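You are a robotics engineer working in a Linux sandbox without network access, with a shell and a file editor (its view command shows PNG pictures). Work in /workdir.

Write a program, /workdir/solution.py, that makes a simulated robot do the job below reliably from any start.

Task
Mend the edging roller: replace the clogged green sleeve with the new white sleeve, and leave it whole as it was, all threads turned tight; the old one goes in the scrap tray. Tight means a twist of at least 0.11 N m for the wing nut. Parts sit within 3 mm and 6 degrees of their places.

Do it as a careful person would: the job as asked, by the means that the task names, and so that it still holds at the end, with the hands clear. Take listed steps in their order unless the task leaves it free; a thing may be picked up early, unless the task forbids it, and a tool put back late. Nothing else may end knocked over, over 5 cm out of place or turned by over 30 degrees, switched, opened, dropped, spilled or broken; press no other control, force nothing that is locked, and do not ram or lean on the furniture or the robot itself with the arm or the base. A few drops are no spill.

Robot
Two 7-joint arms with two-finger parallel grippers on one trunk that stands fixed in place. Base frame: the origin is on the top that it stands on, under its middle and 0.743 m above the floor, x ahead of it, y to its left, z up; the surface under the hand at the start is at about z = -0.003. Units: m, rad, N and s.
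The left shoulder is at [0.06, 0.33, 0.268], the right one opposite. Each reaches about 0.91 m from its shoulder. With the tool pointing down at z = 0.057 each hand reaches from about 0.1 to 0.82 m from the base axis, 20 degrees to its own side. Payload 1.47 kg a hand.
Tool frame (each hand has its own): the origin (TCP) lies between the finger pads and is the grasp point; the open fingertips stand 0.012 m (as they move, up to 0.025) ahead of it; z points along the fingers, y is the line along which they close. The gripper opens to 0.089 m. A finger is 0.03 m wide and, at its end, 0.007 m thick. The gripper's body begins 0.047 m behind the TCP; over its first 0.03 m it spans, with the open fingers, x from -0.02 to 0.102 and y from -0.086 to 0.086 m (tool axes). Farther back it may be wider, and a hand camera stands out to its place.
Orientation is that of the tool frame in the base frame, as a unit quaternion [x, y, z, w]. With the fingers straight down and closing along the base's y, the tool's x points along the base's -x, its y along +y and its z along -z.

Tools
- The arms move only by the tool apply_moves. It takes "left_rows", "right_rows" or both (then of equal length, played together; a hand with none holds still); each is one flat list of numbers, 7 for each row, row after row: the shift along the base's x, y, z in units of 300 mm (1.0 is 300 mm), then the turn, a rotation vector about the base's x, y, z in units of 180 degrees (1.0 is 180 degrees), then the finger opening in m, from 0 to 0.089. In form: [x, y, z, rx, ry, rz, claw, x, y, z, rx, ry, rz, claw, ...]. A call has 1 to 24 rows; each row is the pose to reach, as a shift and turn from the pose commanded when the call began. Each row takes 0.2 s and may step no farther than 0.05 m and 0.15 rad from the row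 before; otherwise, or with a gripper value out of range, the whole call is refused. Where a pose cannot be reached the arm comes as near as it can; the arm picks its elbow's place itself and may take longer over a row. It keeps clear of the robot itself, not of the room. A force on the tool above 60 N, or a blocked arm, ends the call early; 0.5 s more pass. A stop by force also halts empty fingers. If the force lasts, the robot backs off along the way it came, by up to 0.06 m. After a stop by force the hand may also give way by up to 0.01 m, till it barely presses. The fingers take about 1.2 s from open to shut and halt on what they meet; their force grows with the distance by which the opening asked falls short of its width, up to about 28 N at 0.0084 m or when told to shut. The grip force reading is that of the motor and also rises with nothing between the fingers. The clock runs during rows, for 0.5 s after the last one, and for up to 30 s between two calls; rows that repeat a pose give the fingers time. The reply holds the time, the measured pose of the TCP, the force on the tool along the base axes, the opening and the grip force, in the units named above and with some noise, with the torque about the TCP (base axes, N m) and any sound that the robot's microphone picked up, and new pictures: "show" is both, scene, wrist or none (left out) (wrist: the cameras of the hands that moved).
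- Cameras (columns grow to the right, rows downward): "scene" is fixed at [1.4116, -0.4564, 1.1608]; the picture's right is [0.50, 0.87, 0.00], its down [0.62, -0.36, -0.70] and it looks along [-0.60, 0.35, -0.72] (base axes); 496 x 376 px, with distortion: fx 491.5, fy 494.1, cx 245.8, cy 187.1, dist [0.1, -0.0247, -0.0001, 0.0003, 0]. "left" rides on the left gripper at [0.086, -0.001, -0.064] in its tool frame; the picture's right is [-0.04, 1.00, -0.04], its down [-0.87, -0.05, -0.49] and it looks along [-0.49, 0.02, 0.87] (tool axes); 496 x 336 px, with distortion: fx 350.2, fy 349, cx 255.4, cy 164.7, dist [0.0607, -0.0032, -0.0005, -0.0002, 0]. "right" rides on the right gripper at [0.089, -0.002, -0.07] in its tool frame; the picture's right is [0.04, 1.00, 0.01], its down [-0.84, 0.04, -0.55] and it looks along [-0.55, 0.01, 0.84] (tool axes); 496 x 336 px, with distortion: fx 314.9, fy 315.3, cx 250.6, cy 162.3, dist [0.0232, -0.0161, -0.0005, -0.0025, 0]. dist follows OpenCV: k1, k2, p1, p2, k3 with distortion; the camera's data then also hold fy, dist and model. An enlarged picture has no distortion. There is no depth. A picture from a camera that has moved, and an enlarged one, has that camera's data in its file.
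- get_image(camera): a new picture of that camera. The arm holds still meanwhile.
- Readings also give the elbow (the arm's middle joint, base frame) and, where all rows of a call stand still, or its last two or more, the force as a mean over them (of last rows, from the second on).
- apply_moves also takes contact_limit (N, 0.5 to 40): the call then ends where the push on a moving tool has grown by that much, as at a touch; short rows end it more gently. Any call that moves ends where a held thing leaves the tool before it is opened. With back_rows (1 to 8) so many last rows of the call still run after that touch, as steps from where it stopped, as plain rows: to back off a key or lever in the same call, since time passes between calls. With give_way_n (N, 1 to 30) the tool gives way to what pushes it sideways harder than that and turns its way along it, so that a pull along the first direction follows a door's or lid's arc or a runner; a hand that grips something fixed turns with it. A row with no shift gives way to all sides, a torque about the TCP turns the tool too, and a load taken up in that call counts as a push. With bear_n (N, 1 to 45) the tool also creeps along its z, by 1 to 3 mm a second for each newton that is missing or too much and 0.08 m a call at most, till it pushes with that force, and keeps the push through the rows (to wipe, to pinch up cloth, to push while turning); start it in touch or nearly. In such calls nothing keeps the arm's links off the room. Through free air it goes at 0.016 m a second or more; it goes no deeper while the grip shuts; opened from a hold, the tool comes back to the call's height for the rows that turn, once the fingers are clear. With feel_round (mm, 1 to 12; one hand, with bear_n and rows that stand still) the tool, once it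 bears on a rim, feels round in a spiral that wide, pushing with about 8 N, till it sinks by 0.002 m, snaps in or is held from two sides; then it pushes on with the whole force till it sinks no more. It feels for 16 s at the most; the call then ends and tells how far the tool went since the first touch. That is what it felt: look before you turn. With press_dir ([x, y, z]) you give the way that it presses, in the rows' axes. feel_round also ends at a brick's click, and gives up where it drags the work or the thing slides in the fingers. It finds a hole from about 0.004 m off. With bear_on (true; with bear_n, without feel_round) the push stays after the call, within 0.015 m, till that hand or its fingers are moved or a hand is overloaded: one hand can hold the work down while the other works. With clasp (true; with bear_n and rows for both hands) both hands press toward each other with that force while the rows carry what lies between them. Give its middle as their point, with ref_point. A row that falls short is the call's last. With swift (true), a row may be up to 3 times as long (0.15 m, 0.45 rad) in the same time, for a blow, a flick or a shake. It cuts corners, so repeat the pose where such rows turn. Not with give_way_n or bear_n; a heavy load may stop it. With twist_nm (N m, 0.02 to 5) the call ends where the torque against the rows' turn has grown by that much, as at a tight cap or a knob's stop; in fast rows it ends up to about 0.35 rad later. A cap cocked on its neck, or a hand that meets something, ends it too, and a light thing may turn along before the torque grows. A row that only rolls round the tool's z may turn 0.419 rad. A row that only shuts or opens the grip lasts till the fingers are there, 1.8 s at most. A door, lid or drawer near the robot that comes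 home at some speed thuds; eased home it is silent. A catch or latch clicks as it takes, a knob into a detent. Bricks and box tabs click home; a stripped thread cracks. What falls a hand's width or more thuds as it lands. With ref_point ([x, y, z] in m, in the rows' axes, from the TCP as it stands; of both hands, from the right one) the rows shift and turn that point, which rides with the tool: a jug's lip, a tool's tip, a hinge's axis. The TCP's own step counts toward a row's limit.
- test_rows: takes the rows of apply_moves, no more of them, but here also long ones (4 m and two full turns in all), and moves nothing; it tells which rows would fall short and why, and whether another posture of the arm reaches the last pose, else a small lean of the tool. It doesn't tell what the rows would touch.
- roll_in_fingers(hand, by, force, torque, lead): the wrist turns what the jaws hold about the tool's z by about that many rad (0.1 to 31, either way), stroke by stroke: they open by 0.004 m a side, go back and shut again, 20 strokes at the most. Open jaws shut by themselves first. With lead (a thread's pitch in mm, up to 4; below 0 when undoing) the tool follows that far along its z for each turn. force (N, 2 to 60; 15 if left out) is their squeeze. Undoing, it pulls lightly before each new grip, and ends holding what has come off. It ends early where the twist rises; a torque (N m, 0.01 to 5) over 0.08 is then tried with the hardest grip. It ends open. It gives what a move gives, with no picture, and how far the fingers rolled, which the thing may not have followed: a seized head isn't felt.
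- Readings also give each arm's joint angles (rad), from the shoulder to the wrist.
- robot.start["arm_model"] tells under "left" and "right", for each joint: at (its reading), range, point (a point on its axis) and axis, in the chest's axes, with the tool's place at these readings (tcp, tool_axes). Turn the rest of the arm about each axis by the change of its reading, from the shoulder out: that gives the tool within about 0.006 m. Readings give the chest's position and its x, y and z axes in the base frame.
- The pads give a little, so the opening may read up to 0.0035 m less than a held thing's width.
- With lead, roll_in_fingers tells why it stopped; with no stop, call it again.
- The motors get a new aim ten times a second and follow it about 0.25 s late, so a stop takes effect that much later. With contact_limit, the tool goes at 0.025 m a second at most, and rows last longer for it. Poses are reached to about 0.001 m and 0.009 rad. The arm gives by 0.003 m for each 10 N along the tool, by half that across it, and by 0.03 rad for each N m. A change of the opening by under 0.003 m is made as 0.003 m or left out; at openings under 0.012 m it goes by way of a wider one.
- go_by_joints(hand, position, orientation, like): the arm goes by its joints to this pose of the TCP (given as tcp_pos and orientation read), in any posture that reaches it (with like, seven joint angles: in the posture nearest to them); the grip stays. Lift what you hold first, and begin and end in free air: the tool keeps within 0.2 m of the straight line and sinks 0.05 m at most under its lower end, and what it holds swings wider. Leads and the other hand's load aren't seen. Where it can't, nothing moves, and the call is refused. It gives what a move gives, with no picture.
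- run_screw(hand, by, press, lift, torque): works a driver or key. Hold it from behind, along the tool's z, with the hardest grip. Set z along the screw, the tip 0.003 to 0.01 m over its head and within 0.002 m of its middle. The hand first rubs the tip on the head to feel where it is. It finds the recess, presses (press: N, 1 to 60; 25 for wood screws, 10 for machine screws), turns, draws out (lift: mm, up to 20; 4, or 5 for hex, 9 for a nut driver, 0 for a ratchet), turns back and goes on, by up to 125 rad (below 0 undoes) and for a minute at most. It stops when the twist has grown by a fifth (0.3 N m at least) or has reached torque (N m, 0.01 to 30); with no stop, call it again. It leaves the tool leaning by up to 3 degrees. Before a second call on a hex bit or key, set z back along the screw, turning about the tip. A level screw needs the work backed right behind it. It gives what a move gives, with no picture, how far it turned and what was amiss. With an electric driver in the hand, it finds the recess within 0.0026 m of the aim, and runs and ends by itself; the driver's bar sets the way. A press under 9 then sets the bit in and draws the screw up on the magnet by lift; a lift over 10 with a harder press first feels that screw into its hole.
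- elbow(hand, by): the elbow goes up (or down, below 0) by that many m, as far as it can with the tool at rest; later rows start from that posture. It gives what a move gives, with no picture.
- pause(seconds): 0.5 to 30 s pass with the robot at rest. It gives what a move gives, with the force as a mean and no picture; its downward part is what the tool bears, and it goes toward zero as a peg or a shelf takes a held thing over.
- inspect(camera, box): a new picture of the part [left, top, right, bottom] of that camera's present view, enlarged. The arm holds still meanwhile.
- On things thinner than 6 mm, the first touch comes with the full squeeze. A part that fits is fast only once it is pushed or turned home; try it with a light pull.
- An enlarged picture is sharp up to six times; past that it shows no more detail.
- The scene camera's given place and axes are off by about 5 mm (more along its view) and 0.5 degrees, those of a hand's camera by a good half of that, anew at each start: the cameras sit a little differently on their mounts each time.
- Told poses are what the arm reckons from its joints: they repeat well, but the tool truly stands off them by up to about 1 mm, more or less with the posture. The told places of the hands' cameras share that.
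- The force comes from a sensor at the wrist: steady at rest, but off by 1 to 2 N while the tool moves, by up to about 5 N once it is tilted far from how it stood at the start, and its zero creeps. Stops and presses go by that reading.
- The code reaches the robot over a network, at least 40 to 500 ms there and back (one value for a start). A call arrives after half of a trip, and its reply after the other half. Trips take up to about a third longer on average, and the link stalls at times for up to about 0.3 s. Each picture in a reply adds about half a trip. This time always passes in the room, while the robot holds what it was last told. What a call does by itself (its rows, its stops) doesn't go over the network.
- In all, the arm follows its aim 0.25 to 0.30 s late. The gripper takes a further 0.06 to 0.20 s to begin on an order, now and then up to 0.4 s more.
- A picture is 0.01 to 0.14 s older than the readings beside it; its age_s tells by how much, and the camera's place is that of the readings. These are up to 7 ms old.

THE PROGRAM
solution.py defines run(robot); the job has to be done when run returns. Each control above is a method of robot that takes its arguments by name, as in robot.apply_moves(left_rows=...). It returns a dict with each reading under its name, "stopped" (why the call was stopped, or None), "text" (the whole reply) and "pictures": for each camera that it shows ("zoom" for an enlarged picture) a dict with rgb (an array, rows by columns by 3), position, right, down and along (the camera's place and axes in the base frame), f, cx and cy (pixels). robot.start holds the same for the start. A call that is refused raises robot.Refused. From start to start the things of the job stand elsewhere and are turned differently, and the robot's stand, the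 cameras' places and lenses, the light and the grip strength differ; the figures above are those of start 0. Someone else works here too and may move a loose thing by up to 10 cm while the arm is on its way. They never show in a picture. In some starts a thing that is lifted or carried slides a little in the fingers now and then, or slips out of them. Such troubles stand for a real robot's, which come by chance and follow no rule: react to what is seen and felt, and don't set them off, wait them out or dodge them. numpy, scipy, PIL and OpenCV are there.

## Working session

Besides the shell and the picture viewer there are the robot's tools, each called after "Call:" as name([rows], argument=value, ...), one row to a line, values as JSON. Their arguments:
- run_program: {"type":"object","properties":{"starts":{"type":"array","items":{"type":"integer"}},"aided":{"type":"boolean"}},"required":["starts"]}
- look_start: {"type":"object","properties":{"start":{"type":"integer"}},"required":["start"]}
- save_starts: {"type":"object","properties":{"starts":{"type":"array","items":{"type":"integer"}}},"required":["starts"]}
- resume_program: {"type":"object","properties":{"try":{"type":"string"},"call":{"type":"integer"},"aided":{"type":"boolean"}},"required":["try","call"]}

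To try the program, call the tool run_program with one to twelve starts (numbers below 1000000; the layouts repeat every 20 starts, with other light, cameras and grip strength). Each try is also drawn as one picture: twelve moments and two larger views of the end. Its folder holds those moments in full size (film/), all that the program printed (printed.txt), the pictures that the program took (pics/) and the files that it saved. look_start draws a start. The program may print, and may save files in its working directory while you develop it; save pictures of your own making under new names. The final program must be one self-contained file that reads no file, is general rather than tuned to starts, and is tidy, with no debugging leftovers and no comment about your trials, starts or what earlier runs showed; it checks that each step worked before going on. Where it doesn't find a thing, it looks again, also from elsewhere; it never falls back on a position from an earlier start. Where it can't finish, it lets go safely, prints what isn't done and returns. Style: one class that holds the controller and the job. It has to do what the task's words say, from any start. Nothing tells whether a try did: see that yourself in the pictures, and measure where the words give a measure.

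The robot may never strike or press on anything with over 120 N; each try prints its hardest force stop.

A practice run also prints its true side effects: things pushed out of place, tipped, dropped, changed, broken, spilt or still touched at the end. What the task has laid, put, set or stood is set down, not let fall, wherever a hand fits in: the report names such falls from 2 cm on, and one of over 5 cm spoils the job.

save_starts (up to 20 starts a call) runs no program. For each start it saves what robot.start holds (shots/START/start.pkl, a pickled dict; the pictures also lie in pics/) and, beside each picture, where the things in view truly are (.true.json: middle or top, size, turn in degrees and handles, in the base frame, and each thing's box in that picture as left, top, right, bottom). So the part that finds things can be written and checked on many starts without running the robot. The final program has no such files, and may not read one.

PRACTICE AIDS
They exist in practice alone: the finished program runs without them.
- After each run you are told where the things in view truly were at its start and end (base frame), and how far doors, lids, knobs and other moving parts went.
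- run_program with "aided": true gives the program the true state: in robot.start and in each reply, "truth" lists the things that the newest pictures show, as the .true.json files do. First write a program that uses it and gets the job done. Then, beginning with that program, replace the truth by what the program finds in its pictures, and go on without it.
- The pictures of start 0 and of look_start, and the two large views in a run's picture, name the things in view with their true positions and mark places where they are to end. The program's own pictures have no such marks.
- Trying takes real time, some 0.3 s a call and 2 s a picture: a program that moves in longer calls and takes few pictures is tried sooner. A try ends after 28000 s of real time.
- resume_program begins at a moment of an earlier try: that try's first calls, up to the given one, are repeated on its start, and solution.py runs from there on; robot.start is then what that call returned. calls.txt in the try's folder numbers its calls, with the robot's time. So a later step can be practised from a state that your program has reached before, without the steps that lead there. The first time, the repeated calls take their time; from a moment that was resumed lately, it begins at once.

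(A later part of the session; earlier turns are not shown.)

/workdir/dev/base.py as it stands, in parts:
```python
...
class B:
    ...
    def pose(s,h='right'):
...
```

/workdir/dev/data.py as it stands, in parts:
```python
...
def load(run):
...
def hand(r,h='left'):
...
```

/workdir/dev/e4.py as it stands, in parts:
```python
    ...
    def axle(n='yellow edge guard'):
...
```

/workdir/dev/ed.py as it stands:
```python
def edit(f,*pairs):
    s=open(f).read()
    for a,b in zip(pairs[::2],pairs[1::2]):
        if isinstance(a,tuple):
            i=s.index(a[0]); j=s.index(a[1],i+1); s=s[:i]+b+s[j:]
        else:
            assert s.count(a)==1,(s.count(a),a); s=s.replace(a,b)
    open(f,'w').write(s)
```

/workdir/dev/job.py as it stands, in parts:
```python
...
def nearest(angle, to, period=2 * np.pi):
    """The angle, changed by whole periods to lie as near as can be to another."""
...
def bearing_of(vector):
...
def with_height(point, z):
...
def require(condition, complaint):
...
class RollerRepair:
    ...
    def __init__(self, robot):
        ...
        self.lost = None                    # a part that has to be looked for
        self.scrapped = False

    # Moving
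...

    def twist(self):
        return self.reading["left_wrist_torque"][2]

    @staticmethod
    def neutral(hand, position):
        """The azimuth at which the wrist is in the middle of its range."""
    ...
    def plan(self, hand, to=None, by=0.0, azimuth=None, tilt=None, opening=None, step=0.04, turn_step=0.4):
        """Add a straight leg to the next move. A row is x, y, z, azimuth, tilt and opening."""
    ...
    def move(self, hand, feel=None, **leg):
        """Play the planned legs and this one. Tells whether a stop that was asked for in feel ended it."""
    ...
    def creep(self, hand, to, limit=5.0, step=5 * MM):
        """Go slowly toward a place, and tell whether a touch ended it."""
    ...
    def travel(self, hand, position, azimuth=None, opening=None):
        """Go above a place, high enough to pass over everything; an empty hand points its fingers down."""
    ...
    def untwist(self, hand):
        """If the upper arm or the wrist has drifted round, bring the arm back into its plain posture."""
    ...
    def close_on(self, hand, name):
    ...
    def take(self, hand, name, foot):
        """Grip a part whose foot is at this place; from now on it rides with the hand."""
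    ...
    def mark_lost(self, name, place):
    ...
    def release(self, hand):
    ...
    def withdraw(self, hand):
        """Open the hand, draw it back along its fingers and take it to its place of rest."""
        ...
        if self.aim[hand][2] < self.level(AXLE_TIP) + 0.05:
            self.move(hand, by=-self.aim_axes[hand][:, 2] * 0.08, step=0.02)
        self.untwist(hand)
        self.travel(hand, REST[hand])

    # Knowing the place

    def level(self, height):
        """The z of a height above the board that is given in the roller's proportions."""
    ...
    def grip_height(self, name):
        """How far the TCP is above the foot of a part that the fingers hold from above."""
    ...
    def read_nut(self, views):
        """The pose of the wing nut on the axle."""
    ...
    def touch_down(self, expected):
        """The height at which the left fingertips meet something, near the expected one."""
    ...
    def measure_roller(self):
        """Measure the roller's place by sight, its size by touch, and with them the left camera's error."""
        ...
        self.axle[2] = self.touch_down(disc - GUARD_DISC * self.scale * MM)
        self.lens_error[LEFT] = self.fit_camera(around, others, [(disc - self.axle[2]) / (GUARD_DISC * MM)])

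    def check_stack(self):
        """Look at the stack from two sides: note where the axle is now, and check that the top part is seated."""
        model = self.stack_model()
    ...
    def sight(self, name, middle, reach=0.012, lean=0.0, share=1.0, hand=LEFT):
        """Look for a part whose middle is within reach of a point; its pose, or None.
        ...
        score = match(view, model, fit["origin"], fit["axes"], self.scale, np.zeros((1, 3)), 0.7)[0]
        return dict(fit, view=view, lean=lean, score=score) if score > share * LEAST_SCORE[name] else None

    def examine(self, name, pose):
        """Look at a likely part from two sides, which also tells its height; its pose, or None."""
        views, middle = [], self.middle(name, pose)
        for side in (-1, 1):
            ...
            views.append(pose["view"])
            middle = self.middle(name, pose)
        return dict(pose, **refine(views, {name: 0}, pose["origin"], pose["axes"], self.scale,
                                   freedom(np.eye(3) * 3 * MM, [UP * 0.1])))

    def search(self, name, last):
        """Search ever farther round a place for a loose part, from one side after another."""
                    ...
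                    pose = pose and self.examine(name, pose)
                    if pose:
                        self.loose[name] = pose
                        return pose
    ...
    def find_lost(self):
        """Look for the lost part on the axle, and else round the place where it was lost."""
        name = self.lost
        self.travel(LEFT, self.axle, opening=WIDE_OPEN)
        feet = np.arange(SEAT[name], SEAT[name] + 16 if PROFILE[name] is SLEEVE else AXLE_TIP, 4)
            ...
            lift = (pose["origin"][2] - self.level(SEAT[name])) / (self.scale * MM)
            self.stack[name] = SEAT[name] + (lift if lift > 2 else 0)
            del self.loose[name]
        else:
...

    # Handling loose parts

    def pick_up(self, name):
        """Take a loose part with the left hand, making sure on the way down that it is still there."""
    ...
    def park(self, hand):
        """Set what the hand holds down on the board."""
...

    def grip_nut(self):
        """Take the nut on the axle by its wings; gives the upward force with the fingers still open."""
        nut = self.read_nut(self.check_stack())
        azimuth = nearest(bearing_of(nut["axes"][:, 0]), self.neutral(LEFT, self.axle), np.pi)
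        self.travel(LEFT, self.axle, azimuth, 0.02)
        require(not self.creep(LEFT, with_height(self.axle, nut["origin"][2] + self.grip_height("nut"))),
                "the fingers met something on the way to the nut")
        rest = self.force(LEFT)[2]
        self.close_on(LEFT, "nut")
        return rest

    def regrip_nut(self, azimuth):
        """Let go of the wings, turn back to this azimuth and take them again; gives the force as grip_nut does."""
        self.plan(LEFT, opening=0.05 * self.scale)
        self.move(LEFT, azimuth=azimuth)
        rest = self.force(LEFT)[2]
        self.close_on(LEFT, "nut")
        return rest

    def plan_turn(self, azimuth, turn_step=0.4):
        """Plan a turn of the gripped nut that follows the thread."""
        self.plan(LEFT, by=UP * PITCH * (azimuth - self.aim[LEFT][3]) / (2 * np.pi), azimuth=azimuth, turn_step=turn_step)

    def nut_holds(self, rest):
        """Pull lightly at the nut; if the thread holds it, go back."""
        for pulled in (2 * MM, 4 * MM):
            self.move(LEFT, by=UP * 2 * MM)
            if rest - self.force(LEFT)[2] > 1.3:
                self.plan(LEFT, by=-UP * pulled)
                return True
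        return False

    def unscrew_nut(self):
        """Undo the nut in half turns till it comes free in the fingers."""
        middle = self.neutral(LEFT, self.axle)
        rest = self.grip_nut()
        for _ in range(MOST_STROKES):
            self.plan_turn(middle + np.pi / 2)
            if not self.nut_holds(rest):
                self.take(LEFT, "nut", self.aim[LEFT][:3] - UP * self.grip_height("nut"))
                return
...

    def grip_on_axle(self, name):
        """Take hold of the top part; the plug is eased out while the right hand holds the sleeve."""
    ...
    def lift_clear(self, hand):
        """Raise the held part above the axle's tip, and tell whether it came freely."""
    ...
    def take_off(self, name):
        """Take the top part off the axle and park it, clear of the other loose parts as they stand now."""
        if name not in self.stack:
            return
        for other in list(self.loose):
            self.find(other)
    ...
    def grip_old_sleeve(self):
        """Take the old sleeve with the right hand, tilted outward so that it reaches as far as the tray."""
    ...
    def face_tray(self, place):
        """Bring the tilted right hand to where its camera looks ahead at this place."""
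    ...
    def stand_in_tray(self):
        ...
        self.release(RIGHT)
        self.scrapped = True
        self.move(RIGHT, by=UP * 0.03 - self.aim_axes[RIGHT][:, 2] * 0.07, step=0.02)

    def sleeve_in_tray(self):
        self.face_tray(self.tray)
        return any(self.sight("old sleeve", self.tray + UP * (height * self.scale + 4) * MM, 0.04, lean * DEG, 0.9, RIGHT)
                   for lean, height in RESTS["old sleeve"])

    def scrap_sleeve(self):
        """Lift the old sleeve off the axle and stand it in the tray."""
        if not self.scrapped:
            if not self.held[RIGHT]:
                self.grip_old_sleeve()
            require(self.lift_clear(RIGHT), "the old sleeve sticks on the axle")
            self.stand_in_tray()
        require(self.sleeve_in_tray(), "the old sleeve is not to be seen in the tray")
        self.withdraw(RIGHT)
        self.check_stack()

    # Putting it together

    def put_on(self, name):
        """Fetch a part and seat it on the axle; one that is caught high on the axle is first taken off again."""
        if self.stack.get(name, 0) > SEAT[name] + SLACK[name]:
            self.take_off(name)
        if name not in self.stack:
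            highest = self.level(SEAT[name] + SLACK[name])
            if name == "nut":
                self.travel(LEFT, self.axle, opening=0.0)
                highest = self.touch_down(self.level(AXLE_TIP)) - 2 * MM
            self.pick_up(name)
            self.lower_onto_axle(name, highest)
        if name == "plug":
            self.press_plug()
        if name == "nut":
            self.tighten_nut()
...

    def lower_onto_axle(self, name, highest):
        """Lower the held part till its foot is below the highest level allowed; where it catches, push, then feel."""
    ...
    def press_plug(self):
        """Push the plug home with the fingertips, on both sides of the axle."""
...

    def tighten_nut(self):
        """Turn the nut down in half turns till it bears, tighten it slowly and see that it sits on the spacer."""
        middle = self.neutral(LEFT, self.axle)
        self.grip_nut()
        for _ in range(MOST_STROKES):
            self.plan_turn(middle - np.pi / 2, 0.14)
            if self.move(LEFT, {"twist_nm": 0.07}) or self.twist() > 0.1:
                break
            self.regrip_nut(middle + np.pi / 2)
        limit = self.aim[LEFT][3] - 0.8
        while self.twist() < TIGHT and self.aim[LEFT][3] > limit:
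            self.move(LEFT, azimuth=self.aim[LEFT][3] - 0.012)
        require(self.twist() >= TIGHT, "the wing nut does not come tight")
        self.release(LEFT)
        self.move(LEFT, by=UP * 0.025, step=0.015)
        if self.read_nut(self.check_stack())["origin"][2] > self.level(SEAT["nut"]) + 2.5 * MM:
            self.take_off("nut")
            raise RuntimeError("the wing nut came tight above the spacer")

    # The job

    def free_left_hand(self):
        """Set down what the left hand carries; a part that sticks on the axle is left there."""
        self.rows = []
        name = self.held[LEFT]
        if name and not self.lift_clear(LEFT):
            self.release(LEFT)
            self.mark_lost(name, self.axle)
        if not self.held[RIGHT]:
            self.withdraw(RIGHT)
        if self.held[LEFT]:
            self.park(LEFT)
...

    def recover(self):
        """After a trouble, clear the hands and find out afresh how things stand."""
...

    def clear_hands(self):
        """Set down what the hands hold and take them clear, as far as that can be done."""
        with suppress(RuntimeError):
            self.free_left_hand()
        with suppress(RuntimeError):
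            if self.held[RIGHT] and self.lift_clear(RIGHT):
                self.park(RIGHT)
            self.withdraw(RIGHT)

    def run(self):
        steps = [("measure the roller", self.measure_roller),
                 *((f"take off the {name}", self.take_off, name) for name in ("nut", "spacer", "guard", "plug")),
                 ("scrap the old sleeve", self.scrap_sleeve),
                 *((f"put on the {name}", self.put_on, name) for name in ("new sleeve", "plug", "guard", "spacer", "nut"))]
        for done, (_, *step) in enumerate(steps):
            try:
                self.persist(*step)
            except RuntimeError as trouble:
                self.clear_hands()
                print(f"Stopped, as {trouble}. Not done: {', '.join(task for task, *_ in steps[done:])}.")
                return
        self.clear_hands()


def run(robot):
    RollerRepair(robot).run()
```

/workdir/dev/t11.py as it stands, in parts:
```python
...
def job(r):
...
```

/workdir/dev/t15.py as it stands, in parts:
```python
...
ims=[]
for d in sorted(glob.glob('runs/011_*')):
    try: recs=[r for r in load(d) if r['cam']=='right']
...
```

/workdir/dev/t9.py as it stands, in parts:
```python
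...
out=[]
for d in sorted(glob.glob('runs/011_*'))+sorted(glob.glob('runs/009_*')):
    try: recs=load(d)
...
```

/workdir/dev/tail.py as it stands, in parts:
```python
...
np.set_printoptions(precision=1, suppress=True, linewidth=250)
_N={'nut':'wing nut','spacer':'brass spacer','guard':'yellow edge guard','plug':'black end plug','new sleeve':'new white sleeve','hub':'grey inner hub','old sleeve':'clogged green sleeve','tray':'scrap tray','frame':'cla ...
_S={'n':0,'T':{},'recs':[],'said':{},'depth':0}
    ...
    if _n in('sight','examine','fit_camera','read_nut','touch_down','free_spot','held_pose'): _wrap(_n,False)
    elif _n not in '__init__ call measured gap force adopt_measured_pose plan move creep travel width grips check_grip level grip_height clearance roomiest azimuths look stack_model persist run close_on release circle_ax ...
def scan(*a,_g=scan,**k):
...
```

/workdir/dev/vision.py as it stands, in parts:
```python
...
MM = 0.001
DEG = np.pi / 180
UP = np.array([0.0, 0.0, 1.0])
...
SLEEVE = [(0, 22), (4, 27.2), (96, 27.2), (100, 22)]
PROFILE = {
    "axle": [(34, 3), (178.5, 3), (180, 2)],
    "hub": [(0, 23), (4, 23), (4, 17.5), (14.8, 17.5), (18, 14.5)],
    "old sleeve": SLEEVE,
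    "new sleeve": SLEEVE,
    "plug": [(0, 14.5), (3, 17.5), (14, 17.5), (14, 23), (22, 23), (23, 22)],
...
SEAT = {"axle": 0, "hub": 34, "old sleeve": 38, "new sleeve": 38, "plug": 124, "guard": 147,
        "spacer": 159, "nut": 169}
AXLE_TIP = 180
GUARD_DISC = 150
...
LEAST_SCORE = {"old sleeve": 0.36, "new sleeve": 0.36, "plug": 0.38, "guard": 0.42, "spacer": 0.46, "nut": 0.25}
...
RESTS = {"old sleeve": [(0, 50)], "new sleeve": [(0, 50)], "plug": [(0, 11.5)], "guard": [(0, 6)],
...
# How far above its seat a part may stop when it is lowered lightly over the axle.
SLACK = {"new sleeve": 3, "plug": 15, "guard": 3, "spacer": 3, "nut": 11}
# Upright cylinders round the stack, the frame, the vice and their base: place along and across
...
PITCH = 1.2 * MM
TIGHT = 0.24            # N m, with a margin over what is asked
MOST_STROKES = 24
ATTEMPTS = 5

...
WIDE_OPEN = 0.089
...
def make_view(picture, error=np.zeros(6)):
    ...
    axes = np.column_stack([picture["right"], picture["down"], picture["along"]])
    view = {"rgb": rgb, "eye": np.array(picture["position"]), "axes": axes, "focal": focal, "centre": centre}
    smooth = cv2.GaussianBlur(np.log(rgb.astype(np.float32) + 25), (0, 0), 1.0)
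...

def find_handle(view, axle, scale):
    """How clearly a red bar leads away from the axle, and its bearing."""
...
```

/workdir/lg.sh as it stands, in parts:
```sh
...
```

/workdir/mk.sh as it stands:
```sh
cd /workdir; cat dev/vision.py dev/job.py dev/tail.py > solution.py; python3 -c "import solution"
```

```bash
cd /workdir && cat > tmp/e.py <<'EOF'
import sys; sys.path.insert(0,'dev')
from ed import edit
edit('dev/vision.py',
'ATTEMPTS = 5','MOST_TROUBLES = 14',
'SLACK = {"new sleeve": 3,','SLACK = {"hub": 0, "new sleeve": 3,',
'AXLE_TIP = 180','MENDED = ["axle", "hub", "new sleeve", "plug", "guard", "spacer", "nut"]\nAXLE_TIP = 180',
'def find_handle(','''def greenness(view, middle, axis):
    """How much greener than red a sleeve looks along the side that faces the camera."""
    facing = unit(np.cross(axis, np.cross(view["eye"] - middle, axis)))
    colour = colours(view, middle + facing * 0.026 + grid([axis], [0.04], 2 * MM)[None])
    return np.median(colour[..., 1] - colour[..., 0])


def find_handle(''')
edit('dev/job.py',
'''        self.scrapped = False
''','''        self.unloaded = robot.start         # the readings from just before the nut was gripped
        self.calibrated = self.scrapped = self.tight = self.finished = False
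''',
'''    def twist(self):
        return self.reading["left_wrist_torque"][2]

''','',
'''            self.move(hand, by=-self.aim_axes[hand][:, 2] * 0.08, step=0.02)
        self.untwist(hand)
        self.travel(hand, REST[hand])
''','''            self.move(hand, by=-self.aim_axes[hand][:, 2] * 0.08, step=0.02)
        elif hand == LEFT:
            self.untwist(hand)
        if hand == RIGHT and abs(self.aim[hand][4]) > 0.5:
            self.move(hand, to=REST[hand], tilt=0.0)
        self.travel(hand, REST[hand])
''',
'''[(disc - self.axle[2]) / (GUARD_DISC * MM)])
''','''[(disc - self.axle[2]) / (GUARD_DISC * MM)])
        self.loose["new sleeve"]["origin"][2] = self.level(0)
        self.calibrated = True
''',
'''        return dict(fit, view=view, lean=lean, score=score) if''','''        if PROFILE[name] is SLEEVE:
            score *= (greenness(view, self.middle(name, fit), axes[:, 2]) > 0.12) == (name == "old sleeve")
        return dict(fit, view=view, lean=lean, score=score) if''',
'''        views, middle = [], self.middle(name, pose)''','''        views, scores, middle = [], [], self.middle(name, pose)''',
'''            middle = self.middle(name, pose)
        return dict(pose, **refine(views, {name: 0}, pose["origin"], pose["axes"], self.scale,
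                                   freedom(np.eye(3) * 3 * MM, [UP * 0.1])))''','''            scores.append(pose["score"])
            middle = self.middle(name, pose)
        fit = refine(views, {name: 0}, pose["origin"], pose["axes"], self.scale, freedom(np.eye(3) * 3 * MM, [UP * 0.1]))
        return dict(pose, **fit) if np.mean(scores) > LEAST_SCORE[name] else None''',
'''        """Look for the lost part on the axle, and else round the place where it was lost."""
        name = self.lost
        self.travel(LEFT, self.axle, opening=WIDE_OPEN)''','''        """Look for the lost part in the tray, on the axle, and round the place where it was lost."""
        name = self.lost
        if name == "old sleeve" and self.tray is not None and self.sleeve_in_tray():
            self.scrapped = True
            del self.loose[name]
        elif self.find_on_axle(name):
            del self.loose[name]
        else:
            self.search(name, self.loose[name]["origin"])
        self.lost = None

    def find_on_axle(self, name):
        """Tell whether a part is at the top of the stack, and if so note its height."""
        self.travel(LEFT, self.axle, opening=WIDE_OPEN)''',
('''        if pose:
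            lift =''','    # Handling loose'),'''        lift = (pose["origin"][2] - self.level(SEAT[name])) / (self.scale * MM) if pose else -np.inf
        if lift > -3:
            self.stack[name] = SEAT[name] + (lift if lift > 1.5 else 0)
        return name in self.stack

''',
('    def grip_nut(','    def grip_on_axle'),'''    def grip_nut(self):
        """Take the nut on the axle by its wings."""
        nut = self.read_nut(self.check_stack())
        azimuth = nearest(bearing_of(nut["axes"][:, 0]), self.neutral(LEFT, self.axle), np.pi)
        self.travel(LEFT, self.axle, azimuth, 0.02)
        require(not self.creep(LEFT, with_height(self.axle, nut["origin"][2] + self.grip_height("nut"))),
                "the fingers met something on the way to the nut")
        self.unloaded = self.reading
        self.close_on(LEFT, "nut")

    def regrip_nut(self, azimuth):
        """Let go of the wings, turn back to this azimuth and take them again."""
        self.plan(LEFT, opening=0.05 * self.scale)
        self.move(LEFT, azimuth=azimuth)
        self.unloaded = self.reading
        self.close_on(LEFT, "nut")

    def nut_load(self, sensor):
        """The upright part of the force or torque that the gripped nut puts on the left hand."""
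        return self.reading[sensor][2] - self.unloaded[sensor][2]

    def plan_turn(self, azimuth, turn_step=0.4):
        """Plan a turn of the gripped nut that follows the thread."""
        self.plan(LEFT, by=UP * PITCH * (azimuth - self.aim[LEFT][3]) / (2 * np.pi), azimuth=azimuth, turn_step=turn_step)

    def nut_holds(self):
        """Pull lightly at the nut; if the thread holds it, go back."""
        for pulled in (2 * MM, 4 * MM):
            self.move(LEFT, by=UP * 2 * MM)
            if self.nut_load("left_ft_force") < -1.3:
                self.plan(LEFT, by=-UP * pulled)
                return True
        return False

    def unscrew_nut(self):
        """Undo the nut in half turns till it comes free in the fingers."""
        middle = self.neutral(LEFT, self.axle)
        self.grip_nut()
        self.tight = False
        for _ in range(MOST_STROKES):
            self.plan_turn(middle + np.pi / 2)
            if not self.nut_holds():
                self.take(LEFT, "nut", self.aim[LEFT][:3] - UP * self.grip_height("nut"))
                return
            self.regrip_nut(middle - np.pi / 2)
        raise RuntimeError("the wing nut does not come off")

''',
'''        if name not in self.stack:
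            return
        for other''','''        for other''',
'''        self.scrapped = True
        self.move(RIGHT, by=UP * 0.03''','''        self.mark_lost("old sleeve", spot)
        self.move(RIGHT, by=UP * 0.03''',
('    def sleeve_in_tray(','    def lower_onto_axle'),'''    def sleeve_in_tray(self):
        """Whether the right hand's camera sees the old sleeve in the tray, from one side or another."""
        for aside in (0.0, -0.06, 0.06):
            self.face_tray(self.tray + heading(self.handle + np.pi / 2) * aside)
            seen = any(self.sight("old sleeve", self.tray + UP * (height * self.scale + 4) * MM, 0.04, lean * DEG, 0.9, RIGHT)
                       for lean, height in RESTS["old sleeve"])
            if seen:
                break
        self.withdraw(RIGHT)
        return seen

    def scrap_sleeve(self):
        """Lift the old sleeve off the axle, stand it in the tray and see that it is there."""
        if not self.held[RIGHT]:
            self.grip_old_sleeve()
        require(self.lift_clear(RIGHT), "the old sleeve sticks on the axle")
        self.stand_in_tray()
        self.find_lost()

    # Putting it together

    def put_on(self, name):
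        """Check the stack so far, then fetch the next part and set it on the axle."""
        self.check_stack()
        highest = self.level(SEAT[name] + SLACK[name])
        if name == "nut":
            self.travel(LEFT, self.axle, opening=0.0)
            highest = self.touch_down(self.level(AXLE_TIP)) - 2 * MM
        self.pick_up(name)
        self.lower_onto_axle(name, highest)

''',
'''                self.stack[name] = SEAT[name]
''','''                self.stack[name] = SEAT[name] + (SLACK[name] if name == "plug" else 0)
''',
('    def tighten_nut(','    # The job'),'''    def tighten_nut(self):
        """Turn the nut down in half turns; wherever it bears, go on slowly."""
        middle = self.neutral(LEFT, self.axle)
        self.grip_nut()
        for _ in range(MOST_STROKES):
            self.plan_turn(middle - np.pi / 2, 0.14)
            if self.move(LEFT, {"twist_nm": SNUG}) or self.nut_load("left_wrist_torque") > SNUG:
                self.tight = self.nip_up()
            if self.tight:
                self.release(LEFT)
                self.move(LEFT, by=UP * 0.025, step=0.015)
                return
            if self.aim[LEFT][3] < middle - 60 * DEG:
                self.regrip_nut(self.aim[LEFT][3] + np.pi)
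        raise RuntimeError("the wing nut does not come tight")

    def nip_up(self):
        """Turn the nut in small steps for as long as it bears, and tell whether it came tight."""
        twists = [SNUG]
        while max(twists[-8:]) >= SNUG and twists[-1] < TIGHT and len(twists) < 70:
            self.move(LEFT, azimuth=self.aim[LEFT][3] - 0.012)
            twists.append(self.nut_load("left_wrist_torque"))
        return twists[-1] >= TIGHT

    def check_nut(self):
        """See that the tight nut sits on the spacer; if it has jammed higher up, take it off again."""
        self.finished = self.read_nut(self.check_stack())["origin"][2] < self.level(SEAT["nut"]) + 2.5 * MM
        if not self.finished:
            self.take_off("nut")

''',
('    def recover(','def run(robot):'),'''    def clear_hands(self):
        """Set down what the hands hold and take them away, as far as that can be done."""
        with suppress(RuntimeError):
            self.free_left_hand()
        with suppress(RuntimeError):
            if self.held[RIGHT] and self.lift_clear(RIGHT):
                self.park(RIGHT)
            self.withdraw(RIGHT)

    def next_step(self):
        """Do what the state of the work calls for."""
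        top, foot = list(self.stack.items())[-1]
        if self.lost:
            self.find_lost()
        elif not self.calibrated:
            self.measure_roller()
        elif not self.scrapped and top in ("hub", "old sleeve"):
            self.scrap_sleeve()
        elif not self.scrapped or foot > SEAT[top] + SLACK[top]:
            self.take_off(top)
        elif top == "plug" and foot > SEAT[top]:
            self.press_plug()
        elif top != "nut":
            self.put_on(MENDED[len(self.stack)])
        elif not self.tight:
            self.tighten_nut()
        else:
            self.check_nut()

    def undone(self):
        fitted = self.stack if self.scrapped else MENDED[:2]
        return ", ".join([*([] if self.scrapped else ["scrap the old sleeve"]),
                          *(f"fit the {name}" for name in MENDED if name not in fitted), "tighten and check the nut"])

    def run(self):
        troubles = []
        while not self.finished and len(troubles) < MOST_TROUBLES:
            try:
                if troubles:
                    self.free_left_hand()
                while not self.finished:
                    self.next_step()
            except RuntimeError as trouble:
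                troubles.append(trouble)
        self.clear_hands()
        if not self.finished:
            print(f"Stopped, as {troubles[-1]}. Not done: {self.undone()}.")


''',
'''        if not self.finished:
            self.take_off("nut")
''','''        if not self.finished:
            self.take_off("nut")
            raise RuntimeError("the wing nut came tight above the spacer")
''')
edit('dev/tail.py',"take to_foot","next_step nut_load undone take to_foot")
EOF
python3 tmp/e.py && ./mk.sh && cat > dev/t16.py <<'EOF'
import sys; sys.path.insert(0,'dev')
from data import *; import vision as V
from vision import *
for d in sorted(glob.glob('runs/011_*'))+sorted(glob.glob('runs/009_*')):
    try: recs=load(d)
    except Exception: continue
    G={}
    for r in recs:
        for n in('clogged green sleeve','new white sleeve'):
            t=r['truth'][n]; m=np.array(t['centre']); p=r['pic']; v=dict(rgb=p['rgb'],eye=np.array(p['position']),axes=np.column_stack([p['right'],p['down'],p['along']]),focal=p['f'],centre=np.array([p['cx'],p['cy']]))
            if (np.abs(project(v,m)-[248,168])<[200,110]).all(): G.setdefault(n[:3]+r['cam'][0],[]).append(greenness(v,m,UP))
    print(d[-2:],{k:np.quantile(g,[0,.5,1]) for k,g in sorted(G.items())}.__repr__().replace('array',''))
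EOF
python3 dev/t16.py
```

```text
10 {'clol': ([0.  , 0.18, 0.21]), 'clor': ([-0.03,  0.06,  0.15]), 'newl': ([-0.36, -0.02,  0.01])}
12 {'clol': ([0.02, 0.1 , 0.13]), 'clor': ([0.06, 0.07, 0.09]), 'newl': ([-0.2 , -0.15, -0.02])}
13 {'clol': ([0.13, 0.16, 0.21]), 'clor': ([0., 0., 0.]), 'newl': ([-0.09, -0.07, -0.06])}
14 {'clol': ([0.05, 0.13, 0.14]), 'clor': ([0.05, 0.08, 0.1 ]), 'newl': ([-0.14, -0.12, -0.08])}
15 {'clol': ([0.16, 0.22, 0.22]), 'clor': ([0.18, 0.18, 0.19]), 'newl': ([-0.06, -0.05,  0.  ])}
16 {'clol': ([0.07, 0.15, 0.19]), 'clor': ([0.08, 0.09, 0.11]), 'newl': ([-0.13, -0.11, -0.08])}
17 {'clol': ([0.14, 0.22, 0.23]), 'newl': ([-0.1 , -0.07, -0.04])}
18 {'clol': ([0.01, 0.09, 0.11]), 'clor': ([0.07, 0.07, 0.07]), 'newl': ([-0.22, -0.2 , -0.15])}
19 {'clol': ([0.11, 0.19, 0.2 ]), 'clos': ([0.18, 0.18, 0.18]), 'newl': ([-0.1 , -0.09, -0.08]), 'news': ([-0.06, -0.06, -0.06])}
21 {}
27 {'clol': ([0.05, 0.14, 0.21]), 'clor': ([0.18, 0.18, 0.18]), 'newl': ([-0.13, -0.1 , -0.07])}
t9 {'clol': ([0.12, 0.23, 0.26]), 'clor': ([0.15, 0.16, 0.17]), 'newl': ([-0.24, -0.09,  0.12])}
10 {'clol': ([0.13, 0.18, 0.21]), 'clor': ([-0.02,  0.06,  0.15]), 'newl': ([-0.36, -0.02,  0.1 ])}
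11 {'clol': ([0.11, 0.17, 0.2 ]), 'clor': ([0.21, 0.21, 0.21]), 'newl': ([-0.19, -0.12, -0.05])}
t9 {'clol': ([0.12, 0.23, 0.26]), 'newl': ([-0.25, -0.09, -0.08])}
```

```bash
cd /workdir && cat > tmp/e.py <<'EOF'
import sys; sys.path.insert(0,'dev')
from ed import edit
edit('dev/vision.py',('def greenness(','def find_handle('),'',
'TIGHT = 0.24            # N m, with a margin over what is asked','SNUG, TIGHT = 0.055, 0.24      # N m: the nut begins to bear; it is tight, with a margin over what is asked')
edit('dev/job.py',
'''        if PROFILE[name] is SLEEVE:
            score *= (greenness(view, self.middle(name, fit), axes[:, 2]) > 0.12) == (name == "old sleeve")
''','',
'''                    if pose:
                        self.loose[name] = pose
                        return pose
        raise RuntimeError(f"the {name} is nowhere to be seen")
''','''                    if pose and not self.is_other_sleeve(name, pose):
                        self.loose[name] = pose
                        return pose
        raise RuntimeError(f"the {name} is nowhere to be seen")

    def is_other_sleeve(self, name, pose):
        """The two sleeves have the same shape, and are told apart by where each is known to be."""
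        places = [other["origin"] for key, other in self.loose.items() if key != name and PROFILE[key] is SLEEVE]
        places += [self.axle, self.tray] if self.scrapped else [self.axle]
        return PROFILE[name] is SLEEVE and np.linalg.norm((places - self.middle(name, pose))[:, :2], axis=1).min() < 0.045
''')
EOF
python3 tmp/e.py && ./mk.sh
```

```text
(no output)
```

Call:
run_program(starts=[19,17], aided=true)

```text
start 19: the program ran to its end; ended at 412 s after 233 calls; force stops 0; side effects: roller old is still touched; picture: runs/012_start19/film.png
truly, at the start (base frame, m): new white sleeve middle [0.238, 0.141, 0.057], turned 142.0 degrees; black end plug middle [0.411, 0.057, 0.146], turned 6.0 degrees; yellow edge guard middle [0.411, 0.057, 0.164], turned 6.0 degrees; brass spacer middle [0.411, 0.057, 0.175], turned 6.0 degrees; wing nut middle [0.411, 0.057, 0.192], turned -75.0 degrees; clogged green sleeve middle [0.411, 0.057, 0.096], turned 6.0 degrees; roller scrap top [0.747, 0.094, 0.009], turned 6.0 degrees
truly, at the end (base frame, m): new white sleeve middle [0.238, 0.141, 0.057], turned 142.0 degrees; grey inner hub middle [0.412, 0.057, 0.05], turned 6.0 degrees; black end plug middle [0.286, 0.007, 0.017], turned -32.0 degrees; yellow edge guard middle [0.254, -0.062, 0.011], turned -16.0 degrees; brass spacer middle [0.313, -0.055, 0.01], turned -40.0 degrees; wing nut middle [0.363, -0.05, 0.015], turned 87.0 degrees; clogged green sleeve middle [0.321, 0.151, 0.267], turned 67.0 degrees; roller scrap top [0.747, 0.094, 0.009], turned 6.0 degrees; repair board middle [0.447, 0.061, 0.002], turned 6.0 degrees; clamped roller frame middle [0.514, 0.068, 0.098], turned 6.0 degrees
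#190 the robot refused a move: it found no way there; nothing moved
#192 the robot refused a move: it found no way there; nothing moved
#194 the robot refused a move: it found no way there; nothing moved
#196 the robot refused a move: it found no way there; nothing moved
#198 the robot refused a move: it found no way there; nothing moved
#200 the robot refused a move: it found no way there; nothing moved
#202 the robot refused a move: it found no way there; nothing moved
#204 the robot refused a move: it found no way there; nothing moved
#206 the robot refused a move: it found no way there; nothing moved
#208 the robot refused a move: it found no way there; nothing moved
#210 the robot refused a move: it found no way there; nothing moved
#212 the robot refused a move: it found no way there; nothing moved
#214 the robot refused a move: it found no way there; nothing moved
#216 the robot refused a move: it found no way there; nothing moved
#218 the robot refused a move: it found no way there; nothing moved
Stopped, as the robot refused a move: it found no way there; nothing moved. Not done: scrap the old sleeve, fit the new sleeve, fit the plug, fit the guard, fit the spacer, fit the nut, tighten and check the nut.
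calls 218 pics 37 real 736 cpu 10

start 17: the program ran to its end; ended at 452 s after 252 calls; force stops 0; side effects: roller old is still touched; picture: runs/012_start17/film.png
truly, at the start (base frame, m): new white sleeve middle [0.406, 0.145, 0.056], turned -35.0 degrees; grey inner hub middle [0.424, 0.044, 0.049], turned 3.0 degrees; black end plug middle [0.424, 0.044, 0.144], turned 3.0 degrees; yellow edge guard middle [0.424, 0.044, 0.162], turned 3.0 degrees; brass spacer middle [0.424, 0.044, 0.173], turned 3.0 degrees; wing nut middle [0.424, 0.044, 0.189], turned 3.0 degrees; clogged green sleeve middle [0.424, 0.044, 0.095], turned 3.0 degrees; roller scrap top [0.751, 0.062, 0.009], turned 3.0 degrees
truly, at the end (base frame, m): new white sleeve middle [0.406, 0.145, 0.056], turned -35.0 degrees; grey inner hub middle [0.423, 0.044, 0.049], turned 3.0 degrees; black end plug middle [0.318, 0.138, 0.017], turned 74.0 degrees; yellow edge guard middle [0.26, -0.066, 0.011], turned 2.0 degrees; brass spacer middle [0.32, -0.063, 0.01], turned -39.0 degrees; wing nut middle [0.379, -0.059, 0.016], turned 88.0 degrees; clogged green sleeve middle [0.241, 0.136, 0.314], turned 3.0 degrees; roller scrap top [0.751, 0.062, 0.009], turned 3.0 degrees; repair board middle [0.461, 0.046, 0.002], turned 3.0 degrees; clamped roller frame middle [0.526, 0.049, 0.097], turned 3.0 degrees
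#209 the robot refused a move: it found no way there; nothing moved
#211 the robot refused a move: it found no way there; nothing moved
#213 the robot refused a move: it found no way there; nothing moved
#215 the robot refused a move: it found no way there; nothing moved
#217 the robot refused a move: it found no way there; nothing moved
#219 the robot refused a move: it found no way there; nothing moved
#221 the robot refused a move: it found no way there; nothing moved
#223 the robot refused a move: it found no way there; nothing moved
#225 the robot refused a move: it found no way there; nothing moved
#227 the robot refused a move: it found no way there; nothing moved
#229 the robot refused a move: it found no way there; nothing moved
#231 the robot refused a move: it found no way there; nothing moved
#233 the robot refused a move: it found no way there; nothing moved
#235 the robot refused a move: it found no way there; nothing moved
#237 the robot refused a move: it found no way there; nothing moved
Stopped, as the robot refused a move: it found no way there; nothing moved. Not done: scrap the old sleeve, fit the new sleeve, fit the plug, fit the guard, fit the spacer, fit the nut, tighten and check the nut.
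calls 237 pics 50 real 826 cpu 14
```

```bash
cd /workdir && ./lg.sh 012_19 160 193 175 | grep -v " L \[" ; echo; ./lg.sh 012_17 202 210 175; ./lg.sh 012_17 235 240 175
```

```text
> steady_sleeve ()
 #162 304s R [441.9 -25.4 161.2] az-70 t-55 F [ 0.4 0.4 -0.2] Tz 0.06 gap 77.9 J [-0.1 0.2 0.4 2.2 1. 1.1 0.9]
 #163 308s R [414.8 49.6 121.1] az-70 t-55 F [0.4 0.2 0. ] Tz 0.08 gap 77.9 J [0.1 0.3 0.5 2.2 1.2 0.9 0.8]
 #164 310s R [414.4 49.7 121.6] az-70 t-55 F [0.4 0.1 0.1] Tz 0.06 gap 54.7 J [0.1 0.3 0.5 2.2 1.2 0.9 0.8]
 TRUE plug [411. 57. 150.] yaw 6.0 tilt 0
> lift_clear (left)
 TRUE plug [411. 57. 210.] yaw 6.0 tilt 0
 #169 325s R [414.4 49.7 121.5] az-70 t-55 F [ 0.6 0.3 -0.2] Tz 0.09 gap 75.2 J [0.1 0.3 0.5 2.2 1.2 0.9 0.8]
 #170 327s R [436.5 -12.1 167.3] az-70 t-55 F [ 0.8 0.5 -0.3] Tz 0.12 gap 75.2 J [-0. 0.2 0.4 2.2 1.1 1.1 0.9]
 #171 330s R [ 359.4 -390.2 350.2] az-70 F [0.2 0.3 0.2] Tz 0.01 gap 75.2 J [-0.4 -0.6 0.1 2.2 0.1 1.5 0.9]
 #172 331s R [ 359.7 -389.8 350. ] az-70 F [0.4 0.1 0.4] Tz 0.01 gap 75.2 J [-0.4 -0.6 0.1 2.2 0.1 1.5 0.9]
> park (left)
 = free_spot (left plug) -> ([286.9 7.5 5.1] 1.211) 
 TRUE plug [286. 8. 215.] yaw -32.0 tilt 0
 TRUE plug [286. 8. 44.] yaw -32.0 tilt 0
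 TRUE plug [286. 7. 20.] yaw -32.0 tilt 0
 TRUE plug [286. 7. 5.] yaw -32.0 tilt 0
> scrap_sleeve ()
> grip_old_sleeve ()
> check_stack ()
 refine old sleeve at[412.3 57.3 4.8] q0.62 0.57
 #184 358s R [362.8 16.1 160. ] az39 t45 F [0.2 0.3 0.4] Tz 0.0 gap 80.2 J [ 0.2 -0.1 0.8 2.8 0.5 -0.4 -0.2]
 #185 361s R [408.9 55.5 135.2] az40 t45 F [0. 0.4 0.1] Tz -0.02 gap 80.2 J [ 0.2 0.3 0.9 2.5 0.9 -0.6 -0.7]
 #186 364s R [409.1 54.9 134.9] az40 t45 F [-0.1 0.3 0.3] Tz -0.01 gap 55.5 J [ 0.2 0.3 0.9 2.5 0.9 -0.6 -0.7]
> lift_clear (right)
 #187 368s R [408.8 54.8 217.7] az40 t45 F [ 0.3 0.2 -0.7] Tz 0.01 gap 55.5 J [ 0.3 0.1 0.8 2.2 1.9 -0.3 -1.7]
 TRUE old sleeve [412. 57. 127.] yaw 6.0 tilt 0
 #188 372s R [409.1 54.6 300.7] az40 t45 F [ 0.2 0.3 -0.8] Tz 0.01 gap 55.5 J [ 0.1 -0. 0.8 1.9 2.7 -0.5 -2.6]
 TRUE old sleeve [413. 57. 210.] yaw 6.0 tilt 0
> stand_in_tray ()
> locate_tray ()
 #189 374s R [590. -21.6 307.4] az37 t45 F [ 0.1 0.7 -0.8] Tz -0.05 gap 55.5 J [-0.3 0.5 1.1 1.5 2.4 -0.7 -2.8]
 TRUE old sleeve [593. -19. 216.] yaw 4.0 tilt 0
 #190 375s R [589.8 -21.7 357.1] az38 t45 F [ 0.3 0.6 -0.8] Tz -0.03 gap 55.5 J [-0.2 0.6 1.2 1.3 2.4 -0.9 -2.8]
 TRUE old sleeve [593. -20. 266.] yaw 4.0 tilt 0
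FAIL #190 locate_tray the robot refused a move: it found no way there; nothing moved
> free_left_hand ()
> scrap_sleeve ()
> lift_clear (right)
> stand_in_tray ()
> locate_tray ()
 #191 376s R [589.7 -21.3 306.9] az38 t45 F [ 0.4 0.5 -0.6] Tz -0.02 gap 55.5 J [-0.3 0.5 1.2 1.5 2.3 -0.7 -2.7]
 TRUE old sleeve [593. -20. 216.] yaw 4.0 tilt 0
 #192 377s R [589.8 -21.1 356.7] az38 t45 F [ 0. 0.3 -1. ] Tz 0.0 gap 55.5 J [-0.3 0.7 1.4 1.4 2.2 -0.9 -2.7]
 TRUE old sleeve [593. -19. 266.] yaw 4.0 tilt 0
FAIL #192 locate_tray the robot refused a move: it found no way there; nothing moved
> free_left_hand ()
> scrap_sleeve ()
> lift_clear (right)
> stand_in_tray ()
> locate_tray ()
 #193 378s R [590.2 -22. 306.6] az38 t45 F [ 0.3 0.4 -0.8] Tz 0.01 gap 55.5 J [-0.4 0.6 1.4 1.5 2.1 -0.8 -2.6]
 TRUE old sleeve [593. -20. 216.] yaw 4.0 tilt 0

 #202 391s L [349.6 270. 349.5] az52 F [-0.1 -0.4 -0.4] Tz -0.02 gap 69.5 
 #203 396s R [373. 5. 158.3] az38 t45 F [0.3 0.1 0.4] Tz 0.03 gap 79.6 J [ 0. -0.1 1. 2.8 0.5 -0.4 -0.1]
 #204 400s R [420.6 42.2 133. ] az38 t45 F [ 0.5 -0.1 0.1] Tz 0.03 gap 79.6 J [ 0.1 0.3 1. 2.5 1. -0.6 -0.8]
 #205 402s R [420.5 42. 133.2] az38 t45 F [ 0.6 -0.1 0.5] Tz 0.04 gap 55.2 J [ 0.1 0.3 1. 2.5 1. -0.6 -0.8]
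> lift_clear (right)
 #206 406s R [420.2 41.9 217.2] az38 t45 F [ 0.3 -0.1 -0.9] Tz 0.03 gap 55.2 J [ 0.1 0.1 0.9 2.2 1.9 -0.3 -1.6]
 TRUE old sleeve [423. 44. 128.] yaw 3.0 tilt 0
 #207 410s R [419.9 41.8 296.9] az38 t45 F [ 0.7 0. -0.5] Tz 0.04 gap 55.2 J [-0. -0. 1. 1.9 2.7 -0.5 -2.5]
 TRUE old sleeve [423. 44. 208.] yaw 3.0 tilt 0
> stand_in_tray ()
> locate_tray ()
 #208 412s R [598.3 -45.7 304.4] az35 t45 F [ 0.6 0. -0.6] Tz 0.04 gap 55.2 J [-0.3 0.5 1.1 1.5 2.4 -0.7 -2.7]
 TRUE old sleeve [602. -44. 215.] yaw 1.0 tilt 0
 #209 413s R [597.9 -46. 354.4] az35 t45 F [ 0.6 0.1 -0.8] Tz 0.04 gap 55.2 J [-0.3 0.5 1.3 1.4 2.4 -0.8 -2.8]
 TRUE old sleeve [601. -44. 265.] yaw 1.0 tilt 0
FAIL #209 locate_tray the robot refused a move: it found no way there; nothing moved
> free_left_hand ()
> scrap_sleeve ()
> lift_clear (right)
> stand_in_tray ()
> locate_tray ()
 #210 414s R [598.1 -46.3 303.8] az35 t45 F [ 0.4 0.3 -0.6] Tz 0.0 gap 55.2 J [-0.4 0.5 1.2 1.6 2.3 -0.7 -2.7]
 TRUE old sleeve [601. -44. 215.] yaw 1.0 tilt 0
 #235 447s R [598.2 -45.3 353.9] az35 t45 F [ 0.6 -0.1 -0.7] Tz 0.04 gap 55.2 J [-0.4 0.8 1.6 1.4 2. -1. -2.6]
 TRUE old sleeve [601. -43. 265.] yaw 1.0 tilt 0
FAIL #235 locate_tray the robot refused a move: it found no way there; nothing moved
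> clear_hands ()
> free_left_hand ()
> lift_clear (right)
> park (right)
 = free_spot (right old sleeve) -> ([237.9 133. 5.4] 0.6617) 
 #236 451s R [237.5 133.6 301.4] az38 t45 F [ 0.6 -0.1 -0.6] Tz 0.05 gap 55.2 J [ 0.4 0.3 1.4 2. 2. -1. -1.5]
 TRUE old sleeve [241. 136. 212.] yaw 3.0 tilt 0
 #237 452s R [238.1 133.3 352.3] az38 t45 F [ 0.6 0.1 -0.7] Tz 0.04 gap 55.2 J [ 0.3 0.3 1.5 1.8 2.1 -1.1 -1.7]
 TRUE old sleeve [241. 136. 263.] yaw 3.0 tilt 0
FAIL #237 park the robot refused a move: it found no way there; nothing moved
```

```bash
cd /workdir && ./lg.sh 012_17 0 52 150 | grep -v TRUE
```

```text
> measure_roller ()
 #1 4s R [ 360.1 -390.1 349.9] az-0 F [ 0.1 0.1 -0.1] Tz 0.0 gap 88.9 J [-0.1 -0.6 -0.1 2.2 -0.1 1.5 -0.1]
> find_roller ([ 880. 920. 960. 1000. 1040. 1080. 1120.])
 #2 6s L [319.7 39.8 410. ] az180 F [0. 0. 0.] Tz 0.0 gap 88.9 
 #4 10s L [427.9 40.2 340.3] az180 F [-0.2 0.2 0.4] Tz 0.0 gap 88.9 
 #5 11s L [426.8 39.9 390.4] az180 F [-0.1 0.1 0.3] Tz 0.0 gap 88.9 J [ 1.1 -0. -0.5 1.6 -0. 1.6 -2.5]
 #6 13s L [426.8 40. 390. ] az180 F [-0.1 0.1 -0.1] Tz 0.0 gap 88.9 J [ 1.1 -0. -0.5 1.6 -0. 1.6 -2.5]
 #7 14s L [427.7 40.1 340.7] az180 F [0.1 0.1 0.3] Tz 0.0 gap 88.9 
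 #9 16s L [427.3 39.4 239.4] az-158 F [ 0. -0.1 0.1] Tz 0.0 gap 70.0 
 #11 19s L [427.5 39.5 239.4] az-38 F [0. 0. 0.1] Tz 0.0 gap 70.0 
 #13 22s L [427.8 40.1 240.3] az82 F [ 0.3 -0.4 -0.3] Tz 0.0 gap 70.0 
 refine spacer at[423.7 44. 0. ] q0.69 0.35
 refine spacer at[423.7 44. 0. ] q0.69 
 = fit_camera ((view view view) () [ 880. 920. 960. 1000. 1040. 1080. 1120.]) -> [ 1.6 0.5 0.7 7. 6.3 -0.5] 
 = read_nut ((view view view)) -> at[423.7 44. 172.9] yaw4 tilt0 q0.74 
 #15 25s L [423.7 44.3 244.4] az4 F [ 0.3 0.2 -0.1] Tz 0.0 gap 38.1 
 #16 28s L [423.9 43.9 196. ] az4 F [0.1 0.2 0.1] Tz 0.01 gap 38.1 
 #17 31s L [424.1 43.8 182.8] az4 F [-0.3 -0.4 0.7] Tz 0.0 gap 38.1 STOP
 #18 32s L [424. 43.9 195.2] az4 F [ 0.4 -0.4 -0.3] Tz 0.0 gap 38.1 
 = touch_down (0.154) -> 0.1587 
 #19 34s L [423.5 44.2 194.9] az4 F [ 0.1 -0.1 -0.2] Tz 0.0 gap 88.9 
> search (new sleeve [323.9 37.9 0. ])
 #21 38s L [324. 38.5 344.4] az-93 F [0. 0. 0.2] Tz 0.0 gap 88.9 
 = sight (new sleeve [323.9 37.9 51.3] 0.04 0 0.7) -> None 0.14
 = sight (new sleeve [323.9 117.9 51.3] 0.04 0 0.7) -> None 0.2
 = sight (new sleeve [243.9 37.9 51.3] 0.04 0 0.7) -> None 0.08
 = sight (new sleeve [403.9 37.9 51.3] 0.04 0 0.7) -> at[423.1 43.6 0. ] yaw-5 tilt0 q0.42 sc0.29 0.27
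 = sight (new sleeve [423.1 43.6 51.3]) -> None 0.27
 = sight (new sleeve [243.9 117.9 51.3] 0.04 0 0.7) -> None 0.12
 = sight (new sleeve [403.9 117.9 51.3] 0.04 0 0.7) -> at[406. 144.9 0. ] yaw-7 tilt0 q0.91 sc0.63 0.6
 = sight (new sleeve [406. 144.9 51.3]) -> at[406. 145. 0.] yaw-6 tilt0 q0.90 sc0.65 0.65
 #30 43s L [405.8 144.9 244.5] az-118 F [ 0.1 -0.1 -0.1] Tz 0.0 gap 88.9 
 #31 44s L [405.6 145.3 295.2] az-118 F [ 0.4 -0.4 0.2] Tz 0.0 gap 88.9 J [ 1.1 -0.4 -0.5 2.1 -0.2 1.3 -1.4]
 #32 46s L [405.7 144.9 295. ] az-118 F [ 0.4 -0.1 -0.1] Tz 0.0 gap 88.9 J [ 0.5 -0.3 -0. 2.1 -0. 1.3 -1.6]
 #33 47s L [406.2 144.6 245. ] az-118 F [0.3 0.1 0.2] Tz 0.0 gap 88.9 
 = sight (new sleeve [406. 145.1 51.1]) -> at[406.5 144.7 -0.3] yaw3 tilt0 q0.84 sc0.64 0.63
 #36 51s L [406.5 144.7 245. ] az62 F [ 0. -0.1 -0.1] Tz 0.0 gap 88.9 
 = sight (new sleeve [406.5 144.6 51.4]) -> at[406.4 144.5 0. ] yaw-2 tilt0 q0.96 sc0.79 0.76
 = examine (new sleeve at[406. 145. 0.] yaw-6 tilt0 q0.90 sc0.65) -> at[406.4 144.5 0.1] yaw-6 tilt0 q0.89 s1.027 sc0.79 
> is_other_sleeve (new sleeve at[406.4 144.5 0.1] yaw-6 tilt0 q0.89 sc0.79)
 = free_spot (left spacer) -> ([379.9 -58.9 0. ] -1.967) 
 #39 56s L [379.7 -58.3 244.7] az-113 F [-0.1 -0.2 -0.1] Tz 0.0 gap 17.6 
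 #40 57s L [380.2 -59. 295.5] az-113 F [ 0.1 -0.4 0.1] Tz -0.01 gap 17.6 J [ 0.1 0.1 0.8 1.8 -0.1 1.3 -1. ]
 #41 59s L [379.7 -59.1 294.3] az-113 F [0.4 0.2 0. ] Tz 0.0 gap 17.6 J [ 0.8 0.1 0.1 1.8 -0. 1.3 -1.1]
 #42 60s L [379.7 -58.7 245.2] az-113 F [-0.3 -0.2 0.3] Tz 0.0 gap 17.6 
 #43 62s L [379.4 -58.9 70.1] az-113 F [0.6 0. 0.6] Tz 0.0 gap 17.6 
 #44 64s L [380. -59.1 47.3] az-113 F [-0.3 -0.1 0.3] Tz 0.0 gap 17.6 
 #45 67s L [380.2 -59.1 30.4] az-113 F [-0.1 -0.2 0.6] Tz 0.0 gap 17.6 STOP
 #46 68s L [379.8 -58.6 42.2] az-113 F [-0.2 -0.3 -0.1] Tz 0.0 gap 17.6 
 = touch_down (0.004739) -> 0.0054 
 refine spacer at[423.7 44. 5.4] q0.69 0.34
 refine spacer at[423.7 44. 5.4] q0.65 
 = fit_camera ((view view view) (view view) (1.022)) -> [ 1.2 2.6 -2.6 5.1 6.1 2.3] 
> take_off (nut)
> find (new sleeve)
 #47 73s L [406.4 144.6 248.5] az-118 F [ 0.2 -0.6 0.2] Tz 0.0 gap 88.9 
 = sight (new sleeve [406.4 144.5 56.5]) -> at[406.4 144.7 5.4] yaw4 tilt0 q0.84 sc0.62 0.55
> unscrew_nut ()
> grip_nut ()
> check_stack ()
 #49 75s L [424. 44. 249.2] az-128 F [ 0.3 -0.3 0.1] Tz 0.0 gap 70.0 
 #51 78s L [423.6 43.7 248.8] az52 F [-0.1 -0.2 0. ] Tz 0.0 gap 70.0 
 refine spacer at[423.7 43.9 5.5] q0.65 0.47
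 = read_nut ((view view)) -> at[423.7 43.9 177.7] yaw3 tilt0 q0.69 
```

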